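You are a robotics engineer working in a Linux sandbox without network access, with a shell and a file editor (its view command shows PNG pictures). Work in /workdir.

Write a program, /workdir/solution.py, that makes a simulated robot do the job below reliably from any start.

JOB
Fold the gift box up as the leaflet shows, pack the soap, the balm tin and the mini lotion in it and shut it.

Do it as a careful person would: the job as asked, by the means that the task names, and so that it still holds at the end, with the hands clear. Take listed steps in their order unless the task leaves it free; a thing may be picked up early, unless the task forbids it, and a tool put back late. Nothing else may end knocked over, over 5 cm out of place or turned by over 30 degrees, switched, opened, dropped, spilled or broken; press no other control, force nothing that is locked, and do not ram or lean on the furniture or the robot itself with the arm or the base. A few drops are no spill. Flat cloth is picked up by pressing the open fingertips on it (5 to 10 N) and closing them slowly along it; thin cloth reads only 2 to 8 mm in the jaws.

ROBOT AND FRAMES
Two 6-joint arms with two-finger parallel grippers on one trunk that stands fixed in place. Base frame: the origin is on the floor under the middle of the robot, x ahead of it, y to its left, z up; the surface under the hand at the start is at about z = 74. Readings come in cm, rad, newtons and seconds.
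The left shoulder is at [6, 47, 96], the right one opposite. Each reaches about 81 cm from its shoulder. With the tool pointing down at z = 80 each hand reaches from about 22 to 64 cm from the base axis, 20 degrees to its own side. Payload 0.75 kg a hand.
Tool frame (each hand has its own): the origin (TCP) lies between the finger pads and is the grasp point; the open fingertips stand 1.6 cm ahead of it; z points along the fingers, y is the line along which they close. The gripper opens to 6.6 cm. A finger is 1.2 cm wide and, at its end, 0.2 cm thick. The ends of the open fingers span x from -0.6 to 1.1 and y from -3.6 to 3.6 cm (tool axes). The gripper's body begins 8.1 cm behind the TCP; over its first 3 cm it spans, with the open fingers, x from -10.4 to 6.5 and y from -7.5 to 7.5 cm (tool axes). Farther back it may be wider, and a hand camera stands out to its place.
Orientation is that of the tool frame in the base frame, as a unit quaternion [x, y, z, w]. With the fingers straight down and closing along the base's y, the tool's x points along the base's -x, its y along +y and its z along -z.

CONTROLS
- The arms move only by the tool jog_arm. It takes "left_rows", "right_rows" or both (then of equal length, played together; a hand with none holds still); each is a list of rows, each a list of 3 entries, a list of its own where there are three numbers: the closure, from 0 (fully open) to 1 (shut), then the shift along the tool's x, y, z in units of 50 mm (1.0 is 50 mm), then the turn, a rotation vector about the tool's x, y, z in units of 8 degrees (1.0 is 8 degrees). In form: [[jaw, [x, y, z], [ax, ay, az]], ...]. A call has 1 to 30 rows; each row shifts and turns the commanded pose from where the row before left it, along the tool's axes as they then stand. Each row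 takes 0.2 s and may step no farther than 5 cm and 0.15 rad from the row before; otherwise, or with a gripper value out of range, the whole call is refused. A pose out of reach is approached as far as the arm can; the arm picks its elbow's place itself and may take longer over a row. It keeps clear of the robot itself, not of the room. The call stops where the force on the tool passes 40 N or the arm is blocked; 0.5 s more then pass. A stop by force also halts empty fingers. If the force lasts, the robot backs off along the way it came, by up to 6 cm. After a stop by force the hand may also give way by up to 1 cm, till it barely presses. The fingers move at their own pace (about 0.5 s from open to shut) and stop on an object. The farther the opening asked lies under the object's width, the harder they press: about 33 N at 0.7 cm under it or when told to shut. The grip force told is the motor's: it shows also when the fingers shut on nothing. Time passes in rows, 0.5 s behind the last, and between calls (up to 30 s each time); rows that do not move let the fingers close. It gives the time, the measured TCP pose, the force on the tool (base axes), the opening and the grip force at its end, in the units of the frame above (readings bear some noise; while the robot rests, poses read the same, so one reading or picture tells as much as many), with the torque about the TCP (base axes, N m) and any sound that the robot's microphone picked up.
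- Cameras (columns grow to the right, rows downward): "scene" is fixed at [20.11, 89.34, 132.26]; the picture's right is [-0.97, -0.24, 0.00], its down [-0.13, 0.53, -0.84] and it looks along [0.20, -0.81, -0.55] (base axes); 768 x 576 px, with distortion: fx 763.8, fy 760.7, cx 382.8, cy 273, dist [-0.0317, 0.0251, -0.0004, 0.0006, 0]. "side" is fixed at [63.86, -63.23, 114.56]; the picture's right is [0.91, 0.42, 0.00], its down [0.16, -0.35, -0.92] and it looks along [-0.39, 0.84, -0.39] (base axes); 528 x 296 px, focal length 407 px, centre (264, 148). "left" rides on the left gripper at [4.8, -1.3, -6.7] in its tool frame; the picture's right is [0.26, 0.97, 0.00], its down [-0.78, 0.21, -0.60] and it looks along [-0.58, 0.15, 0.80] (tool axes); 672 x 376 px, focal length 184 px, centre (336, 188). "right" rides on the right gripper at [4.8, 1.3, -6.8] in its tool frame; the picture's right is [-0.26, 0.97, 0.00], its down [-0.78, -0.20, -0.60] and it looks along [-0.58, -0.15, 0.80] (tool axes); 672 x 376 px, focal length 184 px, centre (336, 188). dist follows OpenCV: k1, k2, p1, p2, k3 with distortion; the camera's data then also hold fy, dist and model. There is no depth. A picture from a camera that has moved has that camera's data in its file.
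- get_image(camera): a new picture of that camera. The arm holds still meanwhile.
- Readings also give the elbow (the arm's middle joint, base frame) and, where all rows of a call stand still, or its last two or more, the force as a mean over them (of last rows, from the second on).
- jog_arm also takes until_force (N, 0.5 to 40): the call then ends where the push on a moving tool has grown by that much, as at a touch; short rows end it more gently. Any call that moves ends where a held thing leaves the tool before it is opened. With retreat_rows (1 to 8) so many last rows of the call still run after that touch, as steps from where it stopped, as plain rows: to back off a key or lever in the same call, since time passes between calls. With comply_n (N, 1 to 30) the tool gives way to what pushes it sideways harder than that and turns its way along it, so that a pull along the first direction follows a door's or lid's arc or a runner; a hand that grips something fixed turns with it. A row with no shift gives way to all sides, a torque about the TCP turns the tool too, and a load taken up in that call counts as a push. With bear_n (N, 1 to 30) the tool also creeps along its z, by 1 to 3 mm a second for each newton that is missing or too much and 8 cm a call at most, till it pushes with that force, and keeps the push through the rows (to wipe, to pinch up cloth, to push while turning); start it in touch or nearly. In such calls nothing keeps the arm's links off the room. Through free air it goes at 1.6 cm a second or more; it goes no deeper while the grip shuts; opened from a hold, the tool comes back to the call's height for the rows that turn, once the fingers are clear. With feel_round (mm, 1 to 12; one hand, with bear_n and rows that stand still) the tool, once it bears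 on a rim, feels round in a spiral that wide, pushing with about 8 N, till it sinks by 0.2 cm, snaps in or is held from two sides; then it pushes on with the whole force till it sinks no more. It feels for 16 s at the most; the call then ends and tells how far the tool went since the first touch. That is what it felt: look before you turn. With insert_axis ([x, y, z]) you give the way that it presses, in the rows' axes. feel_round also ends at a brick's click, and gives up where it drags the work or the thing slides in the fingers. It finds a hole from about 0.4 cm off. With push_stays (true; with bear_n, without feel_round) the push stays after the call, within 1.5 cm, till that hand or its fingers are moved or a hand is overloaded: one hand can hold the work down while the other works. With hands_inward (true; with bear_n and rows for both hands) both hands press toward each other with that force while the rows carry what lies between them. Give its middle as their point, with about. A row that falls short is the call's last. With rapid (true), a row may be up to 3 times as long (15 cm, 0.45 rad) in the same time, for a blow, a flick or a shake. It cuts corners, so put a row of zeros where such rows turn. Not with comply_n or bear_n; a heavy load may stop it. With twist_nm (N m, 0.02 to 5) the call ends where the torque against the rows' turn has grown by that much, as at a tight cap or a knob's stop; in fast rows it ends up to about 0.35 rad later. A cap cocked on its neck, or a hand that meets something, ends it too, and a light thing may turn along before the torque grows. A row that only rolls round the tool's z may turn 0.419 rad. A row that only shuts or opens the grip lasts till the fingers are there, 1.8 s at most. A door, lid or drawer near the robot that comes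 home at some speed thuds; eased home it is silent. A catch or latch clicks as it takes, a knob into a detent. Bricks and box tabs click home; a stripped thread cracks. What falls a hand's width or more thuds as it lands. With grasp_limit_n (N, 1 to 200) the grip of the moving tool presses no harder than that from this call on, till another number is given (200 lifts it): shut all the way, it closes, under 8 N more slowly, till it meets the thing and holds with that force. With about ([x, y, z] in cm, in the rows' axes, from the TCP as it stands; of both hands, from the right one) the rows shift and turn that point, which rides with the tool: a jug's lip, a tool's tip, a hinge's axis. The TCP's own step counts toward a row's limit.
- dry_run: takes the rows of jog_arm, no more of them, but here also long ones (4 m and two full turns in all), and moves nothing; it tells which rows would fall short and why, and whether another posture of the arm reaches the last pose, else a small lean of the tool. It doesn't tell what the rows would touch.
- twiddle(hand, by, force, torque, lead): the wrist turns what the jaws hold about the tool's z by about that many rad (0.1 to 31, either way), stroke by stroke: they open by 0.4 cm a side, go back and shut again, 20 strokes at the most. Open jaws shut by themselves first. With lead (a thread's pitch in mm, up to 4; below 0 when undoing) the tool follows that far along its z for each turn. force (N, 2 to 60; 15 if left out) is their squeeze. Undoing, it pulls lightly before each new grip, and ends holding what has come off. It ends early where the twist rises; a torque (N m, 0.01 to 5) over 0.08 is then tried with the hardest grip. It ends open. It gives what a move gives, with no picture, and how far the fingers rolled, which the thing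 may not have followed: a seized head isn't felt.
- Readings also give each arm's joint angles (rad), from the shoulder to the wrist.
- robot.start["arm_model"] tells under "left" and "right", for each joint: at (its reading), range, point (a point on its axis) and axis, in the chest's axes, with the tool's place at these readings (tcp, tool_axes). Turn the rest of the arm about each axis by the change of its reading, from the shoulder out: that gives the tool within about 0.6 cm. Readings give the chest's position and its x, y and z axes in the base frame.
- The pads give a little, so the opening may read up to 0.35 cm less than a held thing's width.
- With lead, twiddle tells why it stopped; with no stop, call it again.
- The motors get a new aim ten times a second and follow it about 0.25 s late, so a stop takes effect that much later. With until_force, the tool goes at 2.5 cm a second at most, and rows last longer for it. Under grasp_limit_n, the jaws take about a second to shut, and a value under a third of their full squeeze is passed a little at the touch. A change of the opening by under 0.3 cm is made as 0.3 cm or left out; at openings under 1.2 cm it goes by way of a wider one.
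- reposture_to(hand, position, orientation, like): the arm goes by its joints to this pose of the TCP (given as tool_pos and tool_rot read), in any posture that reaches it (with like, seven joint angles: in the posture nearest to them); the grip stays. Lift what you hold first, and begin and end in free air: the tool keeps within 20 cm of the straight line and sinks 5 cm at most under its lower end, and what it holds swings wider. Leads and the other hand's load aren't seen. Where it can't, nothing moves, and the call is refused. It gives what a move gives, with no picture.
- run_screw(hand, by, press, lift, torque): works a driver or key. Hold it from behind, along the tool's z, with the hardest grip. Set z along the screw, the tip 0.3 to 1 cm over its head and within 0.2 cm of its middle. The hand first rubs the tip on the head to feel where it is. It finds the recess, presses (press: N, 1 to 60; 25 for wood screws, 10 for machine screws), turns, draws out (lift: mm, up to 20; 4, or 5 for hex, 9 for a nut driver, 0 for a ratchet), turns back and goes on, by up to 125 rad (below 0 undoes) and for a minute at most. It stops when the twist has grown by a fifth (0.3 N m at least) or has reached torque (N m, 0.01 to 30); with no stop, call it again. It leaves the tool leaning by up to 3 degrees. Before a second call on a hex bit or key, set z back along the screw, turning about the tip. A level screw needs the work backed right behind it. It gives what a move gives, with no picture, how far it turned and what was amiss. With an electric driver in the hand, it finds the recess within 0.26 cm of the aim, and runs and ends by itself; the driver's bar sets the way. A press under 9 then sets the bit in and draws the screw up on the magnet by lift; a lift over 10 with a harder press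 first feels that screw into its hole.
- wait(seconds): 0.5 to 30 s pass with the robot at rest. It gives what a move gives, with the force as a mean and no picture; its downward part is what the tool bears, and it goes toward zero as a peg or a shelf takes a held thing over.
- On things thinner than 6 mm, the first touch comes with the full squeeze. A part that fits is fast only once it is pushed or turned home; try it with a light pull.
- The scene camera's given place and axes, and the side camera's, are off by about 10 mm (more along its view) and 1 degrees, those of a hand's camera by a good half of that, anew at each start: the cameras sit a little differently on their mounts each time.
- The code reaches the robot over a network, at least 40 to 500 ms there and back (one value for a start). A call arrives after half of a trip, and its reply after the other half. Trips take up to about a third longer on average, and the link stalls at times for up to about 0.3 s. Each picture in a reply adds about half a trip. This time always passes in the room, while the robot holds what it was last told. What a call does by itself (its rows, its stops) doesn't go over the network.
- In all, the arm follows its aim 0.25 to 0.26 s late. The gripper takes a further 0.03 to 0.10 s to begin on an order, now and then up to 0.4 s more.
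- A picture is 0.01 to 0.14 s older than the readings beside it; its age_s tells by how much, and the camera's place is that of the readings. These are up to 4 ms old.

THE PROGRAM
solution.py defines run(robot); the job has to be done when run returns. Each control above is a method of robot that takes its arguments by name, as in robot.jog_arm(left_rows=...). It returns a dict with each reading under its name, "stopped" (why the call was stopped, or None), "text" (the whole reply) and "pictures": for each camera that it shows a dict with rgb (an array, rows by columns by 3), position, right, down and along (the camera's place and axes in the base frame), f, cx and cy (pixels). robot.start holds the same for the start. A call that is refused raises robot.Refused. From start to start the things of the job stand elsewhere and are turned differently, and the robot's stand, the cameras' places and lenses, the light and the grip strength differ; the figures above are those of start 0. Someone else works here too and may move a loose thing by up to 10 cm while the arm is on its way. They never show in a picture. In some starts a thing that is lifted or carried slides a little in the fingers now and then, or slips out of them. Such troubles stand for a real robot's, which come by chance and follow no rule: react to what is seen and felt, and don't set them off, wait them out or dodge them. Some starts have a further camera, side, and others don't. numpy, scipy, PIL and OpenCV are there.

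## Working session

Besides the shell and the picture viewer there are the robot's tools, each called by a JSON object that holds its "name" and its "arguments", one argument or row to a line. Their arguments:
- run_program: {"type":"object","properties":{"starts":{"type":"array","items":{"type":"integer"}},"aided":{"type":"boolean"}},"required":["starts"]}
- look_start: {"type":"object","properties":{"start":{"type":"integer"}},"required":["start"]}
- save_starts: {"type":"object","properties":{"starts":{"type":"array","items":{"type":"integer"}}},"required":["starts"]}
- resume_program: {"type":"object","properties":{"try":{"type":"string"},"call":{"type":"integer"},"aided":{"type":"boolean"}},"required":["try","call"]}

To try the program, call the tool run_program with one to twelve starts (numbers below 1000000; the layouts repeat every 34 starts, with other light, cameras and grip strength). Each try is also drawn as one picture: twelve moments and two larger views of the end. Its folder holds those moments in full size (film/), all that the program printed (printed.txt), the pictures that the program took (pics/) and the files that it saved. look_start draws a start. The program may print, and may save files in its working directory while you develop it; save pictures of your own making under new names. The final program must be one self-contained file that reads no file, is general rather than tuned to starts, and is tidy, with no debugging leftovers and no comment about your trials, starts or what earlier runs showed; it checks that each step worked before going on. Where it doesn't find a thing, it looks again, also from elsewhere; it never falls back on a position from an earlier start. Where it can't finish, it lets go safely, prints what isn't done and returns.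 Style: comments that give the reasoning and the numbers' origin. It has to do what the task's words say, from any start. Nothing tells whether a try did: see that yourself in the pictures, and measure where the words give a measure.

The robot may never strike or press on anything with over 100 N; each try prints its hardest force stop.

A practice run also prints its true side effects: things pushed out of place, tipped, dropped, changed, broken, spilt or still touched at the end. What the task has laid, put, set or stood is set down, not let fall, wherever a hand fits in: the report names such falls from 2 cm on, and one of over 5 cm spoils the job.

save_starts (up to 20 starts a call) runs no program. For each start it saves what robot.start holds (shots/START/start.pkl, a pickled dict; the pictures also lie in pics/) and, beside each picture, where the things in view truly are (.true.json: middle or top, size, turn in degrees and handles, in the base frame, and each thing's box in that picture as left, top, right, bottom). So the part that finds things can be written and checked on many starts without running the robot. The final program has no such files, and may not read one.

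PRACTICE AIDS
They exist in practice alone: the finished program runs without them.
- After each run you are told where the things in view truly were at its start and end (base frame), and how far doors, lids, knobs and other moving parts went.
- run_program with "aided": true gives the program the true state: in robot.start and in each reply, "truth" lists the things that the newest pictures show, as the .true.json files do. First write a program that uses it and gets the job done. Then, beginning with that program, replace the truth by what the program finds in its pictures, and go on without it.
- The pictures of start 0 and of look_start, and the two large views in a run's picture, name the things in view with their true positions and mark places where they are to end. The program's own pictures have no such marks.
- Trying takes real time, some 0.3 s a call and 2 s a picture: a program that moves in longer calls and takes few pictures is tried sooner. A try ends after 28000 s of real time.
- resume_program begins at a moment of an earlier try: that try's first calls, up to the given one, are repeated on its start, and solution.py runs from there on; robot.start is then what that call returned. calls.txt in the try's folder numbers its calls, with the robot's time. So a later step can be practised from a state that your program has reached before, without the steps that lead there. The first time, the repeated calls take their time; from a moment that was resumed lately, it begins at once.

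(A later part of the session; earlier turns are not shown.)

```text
truly, at the start (base frame, cm): gift box middle [44.6, 9.9, 74.1], turned 2.0 degrees; soap middle [50.3, -11.8, 75.9], turned 10.0 degrees; gift box inside top [44.5, 10.0, 74.3], turned 2.0 degrees; balm tin middle [51.9, -20.5, 75.8], turned -6.0 degrees; mini lotion middle [51.4, -29.3, 75.9], turned 89.0 degrees; gift box left side middle [33.5, 9.5, 74.1], turned to 0.0 degrees (shut 90.0, open 0.0); gift box left front ear middle [33.8, 0.0, 74.1], turned to -0.0 degrees (shut 90.0, open 0.0); gift box left back ear middle [33.2, 18.8, 74.1], turned to 0.0 degrees (shut 90.0, open 0.0); parts board middle [50.9, -20.5, 74.4], turned 4.0 degrees; gift box front wall middle [44.8, 0.5, 74.1], turned to -0.0 degrees (shut 90.0, open 0.0); gift box wall top middle [44.9, -2.2, 74.1], turned to -0.0 degrees (shut 90.0, open 0.0); gift box back wall middle [44.3, 19.2, 74.1], turned to -0.0 degrees (shut 90.0, open 0.0); gift box inner wall middle [45.0, -4.9, 74.1], turned to 0.0 degrees (shut 90.0, open 0.0); gift box left lid wing middle [34.0, 28.0, 74.1], turned to 0.0 degrees (shut 90.0, open 0.0); gift box right side middle [55.6, 10.2, 74.1], turned to 0.0 degrees (shut 90.0, open 0.0); gift box right front ear middle [55.9, 0.7, 74.1], turned to -0.0 degrees (shut 90.0, open 0.0)
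truly, at the end (base frame, cm): gift box middle [39.8, 17.4, 74.1], turned 14.0 degrees; soap middle [37.3, 15.3, 75.4], turned -167.0 degrees; gift box inside top [39.8, 17.6, 74.3], turned 14.0 degrees; balm tin middle [44.5, 17.2, 75.3], turned 96.0 degrees; mini lotion middle [39.6, 21.4, 75.4], turned -76.0 degrees; gift box back wall middle [38.2, 24.2, 76.6], turned to 87.3 degrees (shut 90.0, open 0.0); gift box left back ear middle [32.4, 22.4, 76.6], turned to 89.4 degrees (shut 90.0, open 0.0); gift box right back ear middle [44.1, 25.2, 76.6], turned to 89.4 degrees (shut 90.0, open 0.0); parts board middle [50.9, -20.5, 74.4], turned 4.0 degrees; gift box lid middle [39.6, 18.1, 79.0], turned to 92.5 degrees (shut 90.0, open 0.0); gift box left lid wing middle [31.7, 15.9, 77.2], turned to 87.9 degrees (shut 90.0, open 0.0); gift box right lid wing middle [47.7, 19.7, 77.2], turned to 88.0 degrees (shut 90.0, open 0.0); gift box left side middle [31.4, 15.4, 76.6], turned to 89.2 degrees (shut 90.0, open 0.0); gift box right side middle [48.2, 19.4, 76.6], turned to 89.2 degrees (shut 90.0, open 0.0); gift box wall top middle [41.4, 11.0, 79.0], turned to 88.4 degrees (shut 90.0, open 0.0); gift box lid flap middle [41.2, 11.8, 77.0], turned to 87.0 degrees (shut 90.0, open 0.0)
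truly, parts that move: gift box left side turns from 90 (shut) to 0 (open) degrees: 0 at the start, 0 to 140.9 on the way, 89.2 at the end; gift box left front ear turns from 90 (shut) to 0 (open) degrees: -0 at the start, -13.3 to 150.7 on the way, 89.6 at the end; gift box left back ear turns from 90 (shut) to 0 (open) degrees: 0 at the start, -13.3 to 149 on the way, 89.4 at the end; gift box front wall turns from 90 (shut) to 0 (open) degrees: -0 at the start, -2 to 90.6 on the way, 89.4 at the end; gift box wall top turns from 90 (shut) to 0 (open) degrees: -0 at the start, -0.2 to 97.6 on the way, 88.4 at the end; gift box back wall turns from 90 (shut) to 0 (open) degrees: -0 at the start, -1.2 to 90.5 on the way, 87.3 at the end; gift box inner wall turns from 90 (shut) to 0 (open) degrees: 0 at the start, 0 to 108 on the way, 90.8 at the end; gift box left lid wing turns from 90 (shut) to 0 (open) degrees: 0 at the start, 0 to 147.1 on the way, 87.9 at the end
The box is folded, packed and shut.

start 1017: the program ran to its end; ended at 1027 s after 449 calls; force stops 0; side effects: none; picture: runs/122_start1017/film.png
truly, at the start (base frame, cm): gift box middle [48.2, 11.1, 74.1], turned -11.0 degrees; soap middle [41.0, -24.5, 75.9], turned 111.0 degrees; gift box inside top [48.2, 11.3, 74.3], turned -11.0 degrees; balm tin middle [49.3, -21.2, 75.8], turned 95.0 degrees; mini lotion middle [58.0, -19.9, 75.9], turned -170.0 degrees; gift box left side middle [37.3, 13.3, 74.1], turned to 0.0 degrees (shut 90.0, open 0.0); parts board middle [49.5, -22.2, 74.4], turned 105.0 degrees; gift box left front ear middle [35.5, 4.0, 74.1], turned to -0.0 degrees (shut 90.0, open 0.0); gift box left back ear middle [39.2, 22.4, 74.1], turned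 to 0.0 degrees (shut 90.0, open 0.0); gift box inner wall middle [45.3, -3.3, 74.1], turned to 0.0 degrees (shut 90.0, open 0.0); gift box front wall middle [46.3, 2.0, 74.1], turned to -0.0 degrees (shut 90.0, open 0.0); gift box back wall middle [50.0, 20.3, 74.1], turned to -0.0 degrees (shut 90.0, open 0.0); gift box wall top middle [45.8, -0.7, 74.1], turned to -0.0 degrees (shut 90.0, open 0.0); gift box left lid wing middle [42.0, 31.2, 74.1], turned to 0.0 degrees (shut 90.0, open 0.0); gift box lid middle [51.8, 28.9, 74.1], turned to -0.0 degrees (shut 90.0, open 0.0); gift box right side middle [59.0, 9.0, 74.1], turned to 0.0 degrees (shut 90.0, open 0.0)
truly, at the end (base frame, cm): gift box middle [40.1, 16.9, 74.1], turned 14.0 degrees; soap middle [37.3, 14.5, 75.4], turned -169.0 degrees; gift box inside top [40.0, 17.1, 74.3], turned 14.0 degrees; balm tin middle [44.8, 16.8, 75.3], turned -167.0 degrees; mini lotion middle [39.8, 20.7, 75.4], turned -76.0 degrees; gift box back wall middle [38.4, 23.7, 76.6], turned to 87.5 degrees (shut 90.0, open 0.0); gift box left back ear middle [32.7, 21.9, 76.6], turned to 89.6 degrees (shut 90.0, open 0.0); gift box right back ear middle [44.4, 24.7, 76.6], turned to 89.6 degrees (shut 90.0, open 0.0); parts board middle [49.5, -22.2, 74.4], turned 105.0 degrees; gift box lid middle [39.9, 17.6, 78.9], turned to 92.9 degrees (shut 90.0, open 0.0); gift box left lid wing middle [32.0, 15.4, 77.1], turned to 87.7 degrees (shut 90.0, open 0.0); gift box right lid wing middle [48.0, 19.3, 77.1], turned to 87.7 degrees (shut 90.0, open 0.0); gift box left side middle [31.7, 14.9, 76.6], turned to 89.3 degrees (shut 90.0, open 0.0); gift box right side middle [48.5, 19.0, 76.6], turned to 89.3 degrees (shut 90.0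, open 0.0); gift box wall top middle [41.6, 10.5, 79.0], turned to 87.3 degrees (shut 90.0, open 0.0); gift box lid flap middle [41.4, 11.3, 76.9], turned to 86.8 degrees (shut 90.0, open 0.0)
truly, parts that move: gift box left side turns from 90 (shut) to 0 (open) degrees: 0 at the start, 0 to 143.5 on the way, 89.3 at the end; gift box left front ear turns from 90 (shut) to 0 (open) degrees: -0 at the start, -20.7 to 151 on the way, 89.6 at the end; gift box left back ear turns from 90 (shut) to 0 (open) degrees: 0 at the start, -20.7 to 149.3 on the way, 89.6 at the end; gift box inner wall turns from 90 (shut) to 0 (open) degrees: 0 at the start, 0 to 110.5 on the way, 91.8 at the end; gift box front wall turns from 90 (shut) to 0 (open) degrees: -0 at the start, -1.1 to 90.6 on the way, 89.4 at the end; gift box back wall turns from 90 (shut) to 0 (open) degrees: -0 at the start, -1.3 to 90.5 on the way, 87.5 at the end; gift box wall top turns from 90 (shut) to 0 (open) degrees: -0 at the start, -0.2 to 96.9 on the way, 87.3 at the end; gift box left lid wing turns from 90 (shut) to 0 (open) degrees: 0 at the start, 0 to 146.6 on the way, 87.7 at the end
The box is folded, packed and shut.

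start 1018: the program ran to its end; ended at 928 s after 436 calls; force stops 0; side effects: none; picture: runs/122_start1018/film.png
truly, at the start (base frame, cm): gift box middle [34.1, 15.5, 74.1], turned -11.0 degrees; soap middle [33.5, -14.5, 75.9], turned 97.0 degrees; gift box inside top [34.1, 15.7, 74.3], turned -11.0 degrees; balm tin middle [42.3, -13.3, 75.8], turned 81.0 degrees; mini lotion middle [51.1, -14.1, 75.9], turned 176.0 degrees; parts board middle [42.3, -14.3, 74.4], turned 91.0 degrees; gift box back wall middle [35.9, 24.7, 74.1], turned to -0.0 degrees (shut 90.0, open 0.0); gift box right side middle [44.9, 13.4, 74.1], turned to 0.0 degrees (shut 90.0, open 0.0); gift box right back ear middle [46.7, 22.5, 74.1], turned to 0.0 degrees (shut 90.0, open 0.0); gift box inner wall middle [31.2, 1.1, 74.1], turned to 0.0 degrees (shut 90.0, open 0.0); gift box front wall middle [32.2, 6.4, 74.1], turned to -0.0 degrees (shut 90.0, open 0.0); gift box left side middle [23.2, 17.7, 74.1], turned to 0.0 degrees (shut 90.0, open 0.0); gift box lid middle [37.6, 33.3, 74.1], turned to -0.0 degrees (shut 90.0, open 0.0); gift box left back ear middle [25.1, 26.8, 74.1], turned to 0.0 degrees (shut 90.0, open 0.0); gift box wall top middle [31.7, 3.7, 74.1], turned to -0.0 degrees (shut 90.0, open 0.0); gift box right front ear middle [43.0, 4.1, 74.1], turned to -0.0 degrees (shut 90.0, open 0.0)
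truly, at the end (base frame, cm): gift box middle [39.8, 17.4, 74.1], turned 14.0 degrees; soap middle [37.0, 15.1, 75.4], turned -169.0 degrees; gift box inside top [39.8, 17.5, 74.3], turned 14.0 degrees; balm tin middle [44.3, 17.0, 75.3], turned 168.0 degrees; mini lotion middle [39.7, 21.3, 75.4], turned -76.0 degrees; parts board middle [42.3, -14.3, 74.4], turned 91.0 degrees; gift box back wall middle [38.1, 24.2, 76.6], turned to 87.4 degrees (shut 90.0, open 0.0); gift box left back ear middle [32.4, 22.3, 76.6], turned to 89.5 degrees (shut 90.0, open 0.0); gift box right back ear middle [44.0, 25.2, 76.6], turned to 89.5 degrees (shut 90.0, open 0.0); gift box lid middle [39.6, 18.0, 78.9], turned to 92.7 degrees (shut 90.0, open 0.0); gift box left lid wing middle [31.7, 15.8, 77.1], turned to 87.7 degrees (shut 90.0, open 0.0); gift box left side middle [31.4, 15.3, 76.6], turned to 89.2 degrees (shut 90.0, open 0.0); gift box right lid wing middle [47.7, 19.7, 77.1], turned to 87.7 degrees (shut 90.0, open 0.0); gift box right side middle [48.2, 19.4, 76.6], turned to 89.2 degrees (shut 90.0, open 0.0); gift box wall top middle [41.4, 10.9, 79.0], turned to 89.1 degrees (shut 90.0, open 0.0); gift box lid flap middle [41.2, 11.7, 77.0], turned to 86.9 degrees (shut 90.0, open 0.0)
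truly, parts that move: gift box back wall turns from 90 (shut) to 0 (open) degrees: -0 at the start, -1.4 to 90.5 on the way, 87.4 at the end; gift box right side turns from 90 (shut) to 0 (open) degrees: 0 at the start, 0 to 143.8 on the way, 89.2 at the end; gift box right back ear turns from 90 (shut) to 0 (open) degrees: 0 at the start, -21.5 to 149.5 on the way, 89.5 at the end; gift box inner wall turns from 90 (shut) to 0 (open) degrees: 0 at the start, 0 to 107.6 on the way, 90 at the end; gift box front wall turns from 90 (shut) to 0 (open) degrees: -0 at the start, -1.3 to 90.6 on the way, 89.4 at the end; gift box left side turns from 90 (shut) to 0 (open) degrees: 0 at the start, 0 to 142.4 on the way, 89.2 at the end; gift box lid turns from 90 (shut) to 0 (open) degrees: -0 at the start, -0.3 to 92.7 on the way, 92.7 at the end; gift box left back ear turns from 90 (shut) to 0 (open) degrees: 0 at the start, -17.9 to 148.7 on the way, 89.5 at the end
The box is folded, packed and shut.

start 1019: the program ran to its end; ended at 821 s after 399 calls; force stops 0; side effects: none; picture: runs/122_start1019/film.png
truly, at the start (base frame, cm): gift box middle [36.6, 10.9, 74.1], turned -13.0 degrees; soap middle [41.5, -20.7, 75.9], turned 107.0 degrees; gift box inside top [36.7, 11.1, 74.3], turned -13.0 degrees; balm tin middle [50.0, -18.1, 75.8], turned 91.0 degrees; mini lotion middle [58.8, -17.5, 75.9], turned -174.0 degrees; gift box left side middle [25.9, 13.5, 74.1], turned to 0.0 degrees (shut 90.0, open 0.0); gift box back wall middle [38.8, 20.0, 74.1], turned to -0.0 degrees (shut 90.0, open 0.0); gift box front wall middle [34.5, 1.8, 74.1], turned to -0.0 degrees (shut 90.0, open 0.0); gift box left back ear middle [28.0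, 22.5, 74.1], turned to 0.0 degrees (shut 90.0, open 0.0); gift box left front ear middle [23.7, 4.2, 74.1], turned to -0.0 degrees (shut 90.0, open 0.0); gift box wall top middle [33.8, -0.8, 74.1], turned to -0.0 degrees (shut 90.0, open 0.0); gift box right side middle [47.4, 8.4, 74.1], turned to 0.0 degrees (shut 90.0, open 0.0); gift box inner wall middle [33.2, -3.5, 74.1], turned to 0.0 degrees (shut 90.0, open 0.0); gift box right back ear middle [49.5, 17.4, 74.1], turned to 0.0 degrees (shut 90.0, open 0.0); gift box right front ear middle [45.2, -0.9, 74.1], turned to -0.0 degrees (shut 90.0, open 0.0); gift box lid middle [40.8, 28.5, 74.1], turned to -0.0 degrees (shut 90.0, open 0.0)
truly, at the end (base frame, cm): gift box middle [39.2, 17.4, 74.1], turned 14.0 degrees; soap middle [36.2, 15.0, 75.4], turned -170.0 degrees; gift box inside top [39.1, 17.6, 74.3], turned 14.0 degrees; balm tin middle [43.6, 17.2, 75.3], turned -170.0 degrees; mini lotion middle [38.5, 21.4, 75.4], turned -76.0 degrees; gift box back wall middle [37.5, 24.2, 76.6], turned to 87.4 degrees (shut 90.0, open 0.0); gift box left back ear middle [31.8, 22.4, 76.6], turned to 89.4 degrees (shut 90.0, open 0.0); gift box right back ear middle [43.4, 25.2, 76.6], turned to 89.4 degrees (shut 90.0, open 0.0); gift box lid middle [39.0, 18.1, 78.9], turned to 93.3 degrees (shut 90.0, open 0.0); parts board middle [50.2, -19.1, 74.4], turned 101.0 degrees; gift box left lid wing middle [31.0, 15.8, 77.1], turned to 87.7 degrees (shut 90.0, open 0.0); gift box left side middle [30.7, 15.3, 76.6], turned to 89.3 degrees (shut 90.0, open 0.0); gift box right lid wing middle [47.1, 19.8, 77.1], turned to 87.7 degrees (shut 90.0, open 0.0); gift box right side middle [47.6, 19.5, 76.6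], turned to 89.3 degrees (shut 90.0, open 0.0); gift box wall top middle [40.7, 11.0, 79.0], turned to 88.3 degrees (shut 90.0, open 0.0); gift box lid flap middle [40.5, 11.8, 76.8], turned to 86.3 degrees (shut 90.0, open 0.0)
truly, parts that move: gift box left side turns from 90 (shut) to 0 (open) degrees: 0 at the start, 0 to 141.6 on the way, 89.3 at the end; gift box back wall turns from 90 (shut) to 0 (open) degrees: -0 at the start, -1.3 to 90.5 on the way, 87.4 at the end; gift box front wall turns from 90 (shut) to 0 (open) degrees: -0 at the start, -1.6 to 90.6 on the way, 89.4 at the end; gift box left back ear turns from 90 (shut) to 0 (open) degrees: 0 at the start, -14.7 to 149.3 on the way, 89.4 at the end; gift box left front ear turns from 90 (shut) to 0 (open) degrees: -0 at the start, -14.7 to 150.1 on the way, 89.6 at the end; gift box wall top turns from 90 (shut) to 0 (open) degrees: -0 at the start, -0.2 to 97.5 on the way, 88.3 at the end; gift box right side turns from 90 (shut) to 0 (open) degrees: 0 at the start, 0 to 141.5 on the way, 89.3 at the end; gift box inner wall turns from 90 (shut) to 0 (open) degrees: 0 at the start, 0 to 108.8 on the way, 90.8 at the end
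The box is folded, packed and shut.

start 1020: the program ran to its end; ended at 823 s after 383 calls; force stops 0; side effects: none; picture: runs/122_start1020/film.png
truly, at the start (base frame, cm): gift box middle [37.6, 21.3, 74.1], turned 46.0 degrees; soap middle [49.8, -13.6, 75.9], turned -100.0 degrees; gift box inside top [37.5, 21.4, 74.3], turned 46.0 degrees; balm tin middle [41.1, -12.2, 75.8], turned -116.0 degrees; mini lotion middle [32.9, -8.8, 75.9], turned -21.0 degrees; gift box right side middle [45.2, 29.3, 74.1], turned to 0.0 degrees (shut 90.0, open 0.0); gift box back wall middle [30.9, 27.7, 74.1], turned to -0.0 degrees (shut 90.0, open 0.0); gift box right back ear middle [38.5, 35.7, 74.1], turned to 0.0 degrees (shut 90.0, open 0.0); gift box front wall middle [44.4, 14.8, 74.1], turned to -0.0 degrees (shut 90.0, open 0.0); gift box right front ear middle [52.1, 22.7, 74.1], turned to -0.0 degrees (shut 90.0, open 0.0); gift box wall top middle [46.3, 12.9, 74.1], turned to -0.0 degrees (shut 90.0, open 0.0); gift box left side middle [30.0, 13.3, 74.1], turned to 0.0 degrees (shut 90.0, open 0.0); gift box inner wall middle [48.3, 11.1, 74.1], turned to 0.0 degrees (shut 90.0, open 0.0); parts board middle [41.4, -11.2, 74.4], turned -106.0 degrees; gift box left front ear middle [36.9, 6.7, 74.1], turned to -0.0 degrees (shut 90.0, open 0.0); gift box lid middle [24.5, 33.8, 74.1], turned to -0.0 degrees (shut 90.0, open 0.0)
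truly, at the end (base frame, cm): gift box middle [39.5, 17.3, 74.1], turned 14.0 degrees; soap middle [36.7, 14.5, 75.4], turned 11.0 degrees; gift box inside top [39.5, 17.4, 74.3], turned 14.0 degrees; balm tin middle [44.0, 16.7, 75.3], turned -30.0 degrees; mini lotion middle [39.0, 21.1, 75.4], turned 103.0 degrees; gift box back wall middle [37.9, 24.1, 76.6], turned to 87.4 degrees (shut 90.0, open 0.0); parts board middle [41.4, -11.2, 74.4], turned -106.0 degrees; gift box left back ear middle [32.2, 22.3, 76.6], turned to 89.4 degrees (shut 90.0, open 0.0); gift box right back ear middle [43.8, 25.1, 76.6], turned to 89.4 degrees (shut 90.0, open 0.0); gift box lid middle [39.3, 18.0, 78.9], turned to 92.9 degrees (shut 90.0, open 0.0); gift box left lid wing middle [31.4, 15.7, 77.1], turned to 87.7 degrees (shut 90.0, open 0.0); gift box left side middle [31.1, 15.2, 76.6], turned to 89.4 degrees (shut 90.0, open 0.0); gift box right lid wing middle [47.5, 19.6, 77.1], turned to 87.8 degrees (shut 90.0, open 0.0); gift box right side middle [48.0, 19.3, 76.6], turned to 89.4 degrees (shut 90.0, open 0.0); gift box wall top middle [41.1, 10.8, 78.9], turned to 91.6 degrees (shut 90.0, open 0.0); gift box lid flap middle [40.9, 11.6, 76.9], turned to 86.7 degrees (shut 90.0, open 0.0)
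truly, parts that move: gift box right side turns from 90 (shut) to 0 (open) degrees: 0 at the start, 0 to 141.4 on the way, 89.4 at the end; gift box back wall turns from 90 (shut) to 0 (open) degrees: -0 at the start, -1.3 to 90.5 on the way, 87.4 at the end; gift box right back ear turns from 90 (shut) to 0 (open) degrees: 0 at the start, -14.4 to 148.1 on the way, 89.4 at the end; gift box front wall turns from 90 (shut) to 0 (open) degrees: -0 at the start, -2.3 to 90.6 on the way, 89.4 at the end; gift box right front ear turns from 90 (shut) to 0 (open) degrees: -0 at the start, -14.4 to 149.2 on the way, 89.6 at the end; gift box wall top turns from 90 (shut) to 0 (open) degrees: -0 at the start, -0.2 to 97.8 on the way, 91.6 at the end; gift box left side turns from 90 (shut) to 0 (open) degrees: 0 at the start, 0 to 144.4 on the way, 89.4 at the end; gift box inner wall turns from 90 (shut) to 0 (open) degrees: 0 at the start, 0 to 108.7 on the way, 87.6 at the end
The box is folded, packed and shut.

start 1021: the program ran to its end; ended at 964 s after 424 calls; force stops 0; side effects: none; picture: runs/122_start1021/film.png
truly, at the start (base frame, cm): gift box middle [33.5, 15.8, 74.1], turned -25.0 degrees; soap middle [50.9, -18.3, 75.9], turned -102.0 degrees; gift box inside top [33.6, 15.9, 74.3], turned -25.0 degrees; balm tin middle [42.2, -16.5, 75.8], turned -118.0 degrees; mini lotion middle [34.2, -12.8, 75.9], turned -23.0 degrees; gift box front wall middle [29.6, 7.3, 74.1], turned to -0.0 degrees (shut 90.0, open 0.0); gift box wall top middle [28.4, 4.8, 74.1], turned to -0.0 degrees (shut 90.0, open 0.0); gift box right side middle [43.6, 11.1, 74.1], turned to 0.0 degrees (shut 90.0, open 0.0); gift box right front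 ear middle [39.5, 2.5, 74.1], turned to -0.0 degrees (shut 90.0, open 0.0); gift box inner wall middle [27.3, 2.4, 74.1], turned to 0.0 degrees (shut 90.0, open 0.0); gift box back wall middle [37.5, 24.2, 74.1], turned to -0.0 degrees (shut 90.0, open 0.0); gift box left side middle [23.5, 20.5, 74.1], turned to -0.0 degrees (shut 90.0, open 0.0); gift box left front ear middle [19.5, 11.8, 74.1], turned to -0.0 degrees (shut 90.0, open 0.0); gift box right back ear middle [47.5, 19.5, 74.1], turned to 0.0 degrees (shut 90.0, open 0.0); gift box left back ear middle [27.4, 28.8, 74.1], turned to 0.0 degrees (shut 90.0, open 0.0); parts board middle [42.6, -15.6, 74.4], turned -108.0 degrees
truly, at the end (base frame, cm): gift box middle [39.8, 17.5, 74.1], turned 14.0 degrees; soap middle [37.3, 15.2, 75.4], turned 12.0 degrees; gift box inside top [39.8, 17.6, 74.3], turned 14.0 degrees; balm tin middle [44.4, 17.2, 75.3], turned -24.0 degrees; mini lotion middle [39.4, 21.3, 75.4], turned 104.0 degrees; parts board middle [42.6, -15.6, 74.4], turned -108.0 degrees; gift box back wall middle [38.1, 24.2, 76.6], turned to 88.3 degrees (shut 90.0, open 0.0); gift box left back ear middle [32.4, 22.3, 76.6], turned to 90.5 degrees (shut 90.0, open 0.0); gift box right back ear middle [44.0, 25.3, 76.6], turned to 90.5 degrees (shut 90.0, open 0.0); gift box lid middle [39.7, 18.1, 78.8], turned to 93.4 degrees (shut 90.0, open 0.0); gift box left lid wing middle [31.7, 15.8, 76.9], turned to 87.8 degrees (shut 90.0, open 0.0); gift box left side middle [31.4, 15.3, 76.6], turned to 89.5 degrees (shut 90.0, open 0.0); gift box right lid wing middle [47.7, 19.9, 76.9], turned to 87.8 degrees (shut 90.0, open 0.0); gift box right side middle [48.2, 19.6, 76.6], turned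 to 89.5 degrees (shut 90.0, open 0.0); gift box wall top middle [41.4, 11.1, 79.0], turned to 88.5 degrees (shut 90.0, open 0.0); gift box lid flap middle [41.2, 11.8, 76.6], turned to 86.4 degrees (shut 90.0, open 0.0)
truly, parts that move: gift box front wall turns from 90 (shut) to 0 (open) degrees: -0 at the start, -0.8 to 90.6 on the way, 89.4 at the end; gift box wall top turns from 90 (shut) to 0 (open) degrees: -0 at the start, -0.3 to 97.4 on the way, 88.5 at the end; gift box right side turns from 90 (shut) to 0 (open) degrees: 0 at the start, 0 to 143.6 on the way, 89.5 at the end; gift box right front ear turns from 90 (shut) to 0 (open) degrees: -0 at the start, -20.9 to 150.3 on the way, 89.6 at the end; gift box inner wall turns from 90 (shut) to 0 (open) degrees: 0 at the start, 0 to 108.9 on the way, 90.6 at the end; gift box back wall turns from 90 (shut) to 0 (open) degrees: -0 at the start, -1.3 to 90.5 on the way, 88.3 at the end; gift box left side turns from 90 (shut) to 0 (open) degrees: -0 at the start, -0 to 143.1 on the way, 89.5 at the end; gift box left front ear turns from 90 (shut) to 0 (open) degrees: -0 at the start, -19.8 to 150.4 on the way, 89.6 at the end
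The box is folded, packed and shut.

start 1022: the program ran to its end; ended at 955 s after 456 calls; force stops 0; side effects: none; picture: runs/122_start1022/film.png
truly, at the start (base frame, cm): gift box middle [41.6, 24.6, 74.1], turned -5.0 degrees; soap middle [49.9, -2.8, 75.9], turned -28.0 degrees; gift box inside top [41.6, 24.8, 74.3], turned -5.0 degrees; balm tin middle [45.8, -10.7, 75.8], turned -44.0 degrees; mini lotion middle [40.0, -17.4, 75.9], turned 51.0 degrees; gift box front wall middle [40.8, 15.3, 74.1], turned to -0.0 degrees (shut 90.0, open 0.0); gift box wall top middle [40.5, 12.6, 74.1], turned to -0.0 degrees (shut 90.0, open 0.0); gift box inner wall middle [40.2, 9.9, 74.1], turned to 0.0 degrees (shut 90.0, open 0.0); gift box left front ear middle [29.7, 16.2, 74.1], turned to -0.0 degrees (shut 90.0, open 0.0); gift box left side middle [30.6, 25.6, 74.1], turned to 0.0 degrees (shut 90.0, open 0.0); gift box right front ear middle [51.7, 14.1, 74.1], turned to -0.0 degrees (shut 90.0, open 0.0); gift box right side middle [52.6, 23.6, 74.1], turned to 0.0 degrees (shut 90.0, open 0.0); gift box back wall middle [42.5, 33.9, 74.1], turned to -0.0 degrees (shut 90.0, open 0.0); gift box left back ear middle [31.5, 34.9, 74.1], turned to 0.0 degrees (shut 90.0, open 0.0); gift box right back ear middle [53.5, 32.8, 74.1], turned to 0.0 degrees (shut 90.0, open 0.0); parts board middle [45.0, -10.1, 74.4], turned -34.0 degrees
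truly, at the end (base frame, cm): gift box middle [39.5, 16.3, 74.1], turned 13.0 degrees; soap middle [36.1, 13.8, 75.4], turned 9.0 degrees; gift box inside top [39.4, 16.5, 74.3], turned 13.0 degrees; balm tin middle [44.2, 16.1, 75.3], turned 75.0 degrees; mini lotion middle [39.1, 20.2, 75.4], turned 104.0 degrees; gift box back wall middle [37.9, 23.1, 76.6], turned to 87.4 degrees (shut 90.0, open 0.0); gift box left back ear middle [32.2, 21.4, 76.6], turned to 89.5 degrees (shut 90.0, open 0.0); gift box right back ear middle [43.8, 24.0, 76.6], turned to 89.5 degrees (shut 90.0, open 0.0); parts board middle [45.0, -10.4, 74.4], turned -34.0 degrees; gift box lid middle [39.3, 17.0, 78.9], turned to 92.7 degrees (shut 90.0, open 0.0); gift box left lid wing middle [31.3, 14.9, 77.1], turned to 87.7 degrees (shut 90.0, open 0.0); gift box left side middle [31.0, 14.4, 76.6], turned to 89.2 degrees (shut 90.0, open 0.0); gift box right lid wing middle [47.4, 18.5, 77.1], turned to 87.7 degrees (shut 90.0, open 0.0); gift box right side middle [47.9, 18.2, 76.6], turned to 89.2 degrees (shut 90.0, open 0.0); gift box wall top middle [40.9, 9.8, 79.0], turned to 88.2 degrees (shut 90.0, open 0.0); gift box lid flap middle [40.7, 10.7, 77.0], turned to 86.9 degrees (shut 90.0, open 0.0)
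truly, parts that move: gift box front wall turns from 90 (shut) to 0 (open) degrees: -0 at the start, -1.1 to 90.6 on the way, 89.4 at the end; gift box wall top turns from 90 (shut) to 0 (open) degrees: -0 at the start, -0.3 to 97.1 on the way, 88.2 at the end; gift box inner wall turns from 90 (shut) to 0 (open) degrees: 0 at the start, -0.2 to 108 on the way, 91 at the end; gift box left front ear turns from 90 (shut) to 0 (open) degrees: -0 at the start, -23.8 to 150.3 on the way, 89.6 at the end; gift box left side turns from 90 (shut) to 0 (open) degrees: 0 at the start, 0 to 144.6 on the way, 89.2 at the end; gift box right front ear turns from 90 (shut) to 0 (open) degrees: -0 at the start, -22 to 149.5 on the way, 89.6 at the end; gift box right side turns from 90 (shut) to 0 (open) degrees: 0 at the start, 0 to 143.9 on the way, 89.2 at the end; gift box back wall turns from 90 (shut) to 0 (open) degrees: -0 at the start, -1.4 to 90.5 on the way, 87.4 at the end
The box is folded, packed and shut.

start 1023: the program ran to its end; ended at 792 s after 390 calls; force stops 0; side effects: none; picture: runs/122_start1023/film.png
truly, at the start (base frame, cm): gift box middle [48.3, 24.7, 74.1], turned -3.0 degrees; soap middle [43.9, -4.1, 75.9], turned 8.0 degrees; gift box inside top [48.3, 24.9, 74.3], turned -3.0 degrees; balm tin middle [45.3, -12.8, 75.8], turned -8.0 degrees; mini lotion middle [44.6, -21.7, 75.9], turned 87.0 degrees; parts board middle [44.3, -12.9, 74.4], turned 2.0 degrees; gift box left front ear middle [36.8, 15.7, 74.1], turned to -0.0 degrees (shut 90.0, open 0.0); gift box left side middle [37.2, 25.2, 74.1], turned to 0.0 degrees (shut 90.0, open 0.0); gift box inner wall middle [47.6, 10.0, 74.1], turned to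 0.0 degrees (shut 90.0, open 0.0); gift box front wall middle [47.8, 15.4, 74.1], turned to -0.0 degrees (shut 90.0, open 0.0); gift box wall top middle [47.7, 12.6, 74.1], turned to -0.0 degrees (shut 90.0, open 0.0); gift box left back ear middle [37.7, 34.5, 74.1], turned to 0.0 degrees (shut 90.0, open 0.0); gift box back wall middle [48.7, 34.0, 74.1], turned to -0.0 degrees (shut 90.0, open 0.0); gift box right front ear middle [58.9, 14.7, 74.1], turned to -0.0 degrees (shut 90.0, open 0.0); gift box left lid wing middle [39.2, 43.6, 74.1], turned to 0.0 degrees (shut 90.0, open 0.0); gift box right side middle [59.3, 24.2, 74.1], turned to 0.0 degrees (shut 90.0, open 0.0)
truly, at the end (base frame, cm): gift box middle [39.0, 18.0, 74.1], turned 15.0 degrees; soap middle [36.3, 15.3, 75.4], turned 12.0 degrees; gift box inside top [39.0, 18.1, 74.3], turned 15.0 degrees; balm tin middle [43.5, 18.0, 75.3], turned 87.0 degrees; mini lotion middle [38.4, 21.7, 75.4], turned 105.0 degrees; gift box back wall middle [37.2, 24.7, 76.6], turned to 87.3 degrees (shut 90.0, open 0.0); gift box left back ear middle [31.5, 22.8, 76.6], turned to 89.4 degrees (shut 90.0, open 0.0); parts board middle [44.3, -12.9, 74.4], turned 2.0 degrees; gift box right back ear middle [43.1, 25.9, 76.6], turned to 89.4 degrees (shut 90.0, open 0.0); gift box lid middle [38.8, 18.7, 78.9], turned to 92.7 degrees (shut 90.0, open 0.0); gift box left lid wing middle [30.9, 16.2, 77.1], turned to 87.8 degrees (shut 90.0, open 0.0); gift box right lid wing middle [46.9, 20.5, 77.1], turned to 87.7 degrees (shut 90.0, open 0.0); gift box left side middle [30.6, 15.7, 76.6], turned to 89.2 degrees (shut 90.0, open 0.0); gift box right side middle [47.4, 20.2, 76.6], turned to 89.2 degrees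 (shut 90.0, open 0.0); gift box wall top middle [40.7, 11.6, 79.0], turned to 88.7 degrees (shut 90.0, open 0.0); gift box lid flap middle [40.5, 12.4, 77.0], turned to 86.9 degrees (shut 90.0, open 0.0)
truly, parts that move: gift box left front ear turns from 90 (shut) to 0 (open) degrees: -0 at the start, -20.6 to 149.9 on the way, 89.6 at the end; gift box left side turns from 90 (shut) to 0 (open) degrees: 0 at the start, 0 to 143.4 on the way, 89.2 at the end; gift box inner wall turns from 90 (shut) to 0 (open) degrees: 0 at the start, 0 to 111.2 on the way, 90.4 at the end; gift box front wall turns from 90 (shut) to 0 (open) degrees: -0 at the start, -1.3 to 90.5 on the way, 89.4 at the end; gift box wall top turns from 90 (shut) to 0 (open) degrees: -0 at the start, -0.3 to 97.1 on the way, 88.7 at the end; gift box left back ear turns from 90 (shut) to 0 (open) degrees: 0 at the start, -20.6 to 149.8 on the way, 89.4 at the end; gift box back wall turns from 90 (shut) to 0 (open) degrees: -0 at the start, -1.3 to 90.5 on the way, 87.3 at the end; gift box right front ear turns from 90 (shut) to 0 (open) degrees: -0 at the start, -19.3 to 149.9 on the way, 89.6 at the end
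The box is folded, packed and shut.

start 1024: the program ran to its end; ended at 927 s after 443 calls; force stops 0; side effects: none; picture: runs/122_start1024/film.png
truly, at the start (base frame, cm): gift box middle [37.9, 12.8, 74.1], turned 10.0 degrees; soap middle [30.2, -21.0, 75.9], turned 123.0 degrees; gift box inside top [37.8, 12.9, 74.3], turned 10.0 degrees; balm tin middle [37.6, -16.1, 75.8], turned 107.0 degrees; mini lotion middle [45.9, -13.0, 75.9], turned -158.0 degrees; gift box back wall middle [36.3, 22.0, 74.1], turned to -0.0 degrees (shut 90.0, open 0.0); gift box right side middle [48.8, 14.6, 74.1], turned to 0.0 degrees (shut 90.0, open 0.0); gift box right back ear middle [47.2, 23.8, 74.1], turned to 0.0 degrees (shut 90.0, open 0.0); gift box left side middle [27.0, 10.9, 74.1], turned to 0.0 degrees (shut 90.0, open 0.0); gift box left back ear middle [25.4, 20.1, 74.1], turned to 0.0 degrees (shut 90.0, open 0.0); gift box front wall middle [39.4, 3.6, 74.1], turned to -0.0 degrees (shut 90.0, open 0.0); gift box lid middle [34.8, 30.6, 74.1], turned to 0.0 degrees (shut 90.0, open 0.0); gift box wall top middle [39.9, 0.9, 74.1], turned to -0.0 degrees (shut 90.0, open 0.0); gift box right front ear middle [50.3, 5.3, 74.1], turned to -0.0 degrees (shut 90.0, open 0.0); gift box right lid wing middle [44.7, 32.6, 74.1], turned to 0.0 degrees (shut 90.0, open 0.0); gift box left front ear middle [28.5, 1.6, 74.1], turned to -0.0 degrees (shut 90.0, open 0.0)
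truly, at the end (base frame, cm): gift box middle [39.0, 17.2, 74.1], turned 14.0 degrees; soap middle [36.3, 14.9, 75.4], turned -169.0 degrees; gift box inside top [39.0, 17.3, 74.3], turned 14.0 degrees; balm tin middle [44.0, 17.2, 75.3], turned -161.0 degrees; mini lotion middle [38.6, 21.1, 75.4], turned -76.0 degrees; parts board middle [38.2, -16.9, 74.4], turned 117.0 degrees; gift box back wall middle [37.4, 24.0, 76.6], turned to 87.4 degrees (shut 90.0, open 0.0); gift box left back ear middle [31.7, 22.2, 76.6], turned to 89.5 degrees (shut 90.0, open 0.0); gift box right back ear middle [43.3, 25.0, 76.6], turned to 89.5 degrees (shut 90.0, open 0.0); gift box lid middle [38.9, 17.9, 78.9], turned to 93.1 degrees (shut 90.0, open 0.0); gift box left lid wing middle [30.9, 15.7, 77.1], turned to 87.7 degrees (shut 90.0, open 0.0); gift box right lid wing middle [47.0, 19.5, 77.1], turned to 87.7 degrees (shut 90.0, open 0.0); gift box left side middle [30.6, 15.1, 76.6], turned to 89.3 degrees (shut 90.0, open 0.0); gift box right side middle [47.5, 19.2, 76.6], turned to 89.3 degrees (shut 90.0, open 0.0); gift box wall top middle [40.6, 10.8, 79.0], turned to 88.2 degrees (shut 90.0, open 0.0); gift box lid flap middle [40.4, 11.6, 76.9], turned to 86.5 degrees (shut 90.0, open 0.0)
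truly, parts that move: gift box back wall turns from 90 (shut) to 0 (open) degrees: -0 at the start, -1.3 to 90.5 on the way, 87.4 at the end; gift box right side turns from 90 (shut) to 0 (open) degrees: 0 at the start, 0 to 143.9 on the way, 89.3 at the end; gift box right back ear turns from 90 (shut) to 0 (open) degrees: 0 at the start, -21.8 to 150.4 on the way, 89.5 at the end; gift box left side turns from 90 (shut) to 0 (open) degrees: 0 at the start, 0 to 143.7 on the way, 89.3 at the end; gift box left back ear turns from 90 (shut) to 0 (open) degrees: 0 at the start, -21.4 to 149.9 on the way, 89.5 at the end; gift box front wall turns from 90 (shut) to 0 (open) degrees: -0 at the start, -1.2 to 90.6 on the way, 89.4 at the end; gift box lid turns from 90 (shut) to 0 (open) degrees: 0 at the start, -1.8 to 93.1 on the way, 93.1 at the end; gift box wall top turns from 90 (shut) to 0 (open) degrees: -0 at the start, -0.2 to 97.2 on the way, 88.2 at the end
The box is folded, packed and shut.
```

```bash
cd /workdir; ls runs/122_start1015 | head; ls runs/122_start1015/pics | tail -20; tail -30 runs/122_start1015/calls.txt | cut -c1-200; ls runs | grep -E "start(29|63|97|131|165|199|233|267|301|335|369)$"
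```

```text
calls.txt
film
film.png
pics
printed.txt
solution.py
421_right.json
421_right.png
432_scene.json
432_scene.png
433_left.json
433_left.png
436_left.json
436_left.png
439_right.json
439_right.png
441_scene.json
441_scene.png
443_scene.json
443_scene.png
445_right.json
445_right.png
447_right.json
447_right.png
450_right.json
450_right.png
394 780.0 s reposture_to
395 781.4 s jog_arm
396 783.6 s jog_arm
397 784.4 s reposture_to
398 787.6 s jog_arm
399 787.7 s get_image
400 787.8 s get_image
401 792.9 s jog_arm
402 799.5 s jog_arm
403 799.5 s get_image
404 802.4 s jog_arm
405 805.4 s jog_arm
406 805.5 s get_image
407 808.3 s jog_arm
408 808.4 s get_image
409 820.3 s jog_arm
410 820.4 s get_image
411 822.8 s jog_arm
412 822.9 s get_image
413 824.3 s jog_arm
414 824.4 s get_image
415 829.6 s jog_arm
416 830.4 s jog_arm
417 830.5 s get_image
418 832.8 s jog_arm
419 834.2 s jog_arm
420 835.0 s reposture_to
421 836.1 s jog_arm
422 837.9 s jog_arm
423 838.7 s reposture_to
052_start29
055_start29
058_start29
059_start29
060_start29
061_start29
062_start29
063_start29
100_start233
115_start267
```

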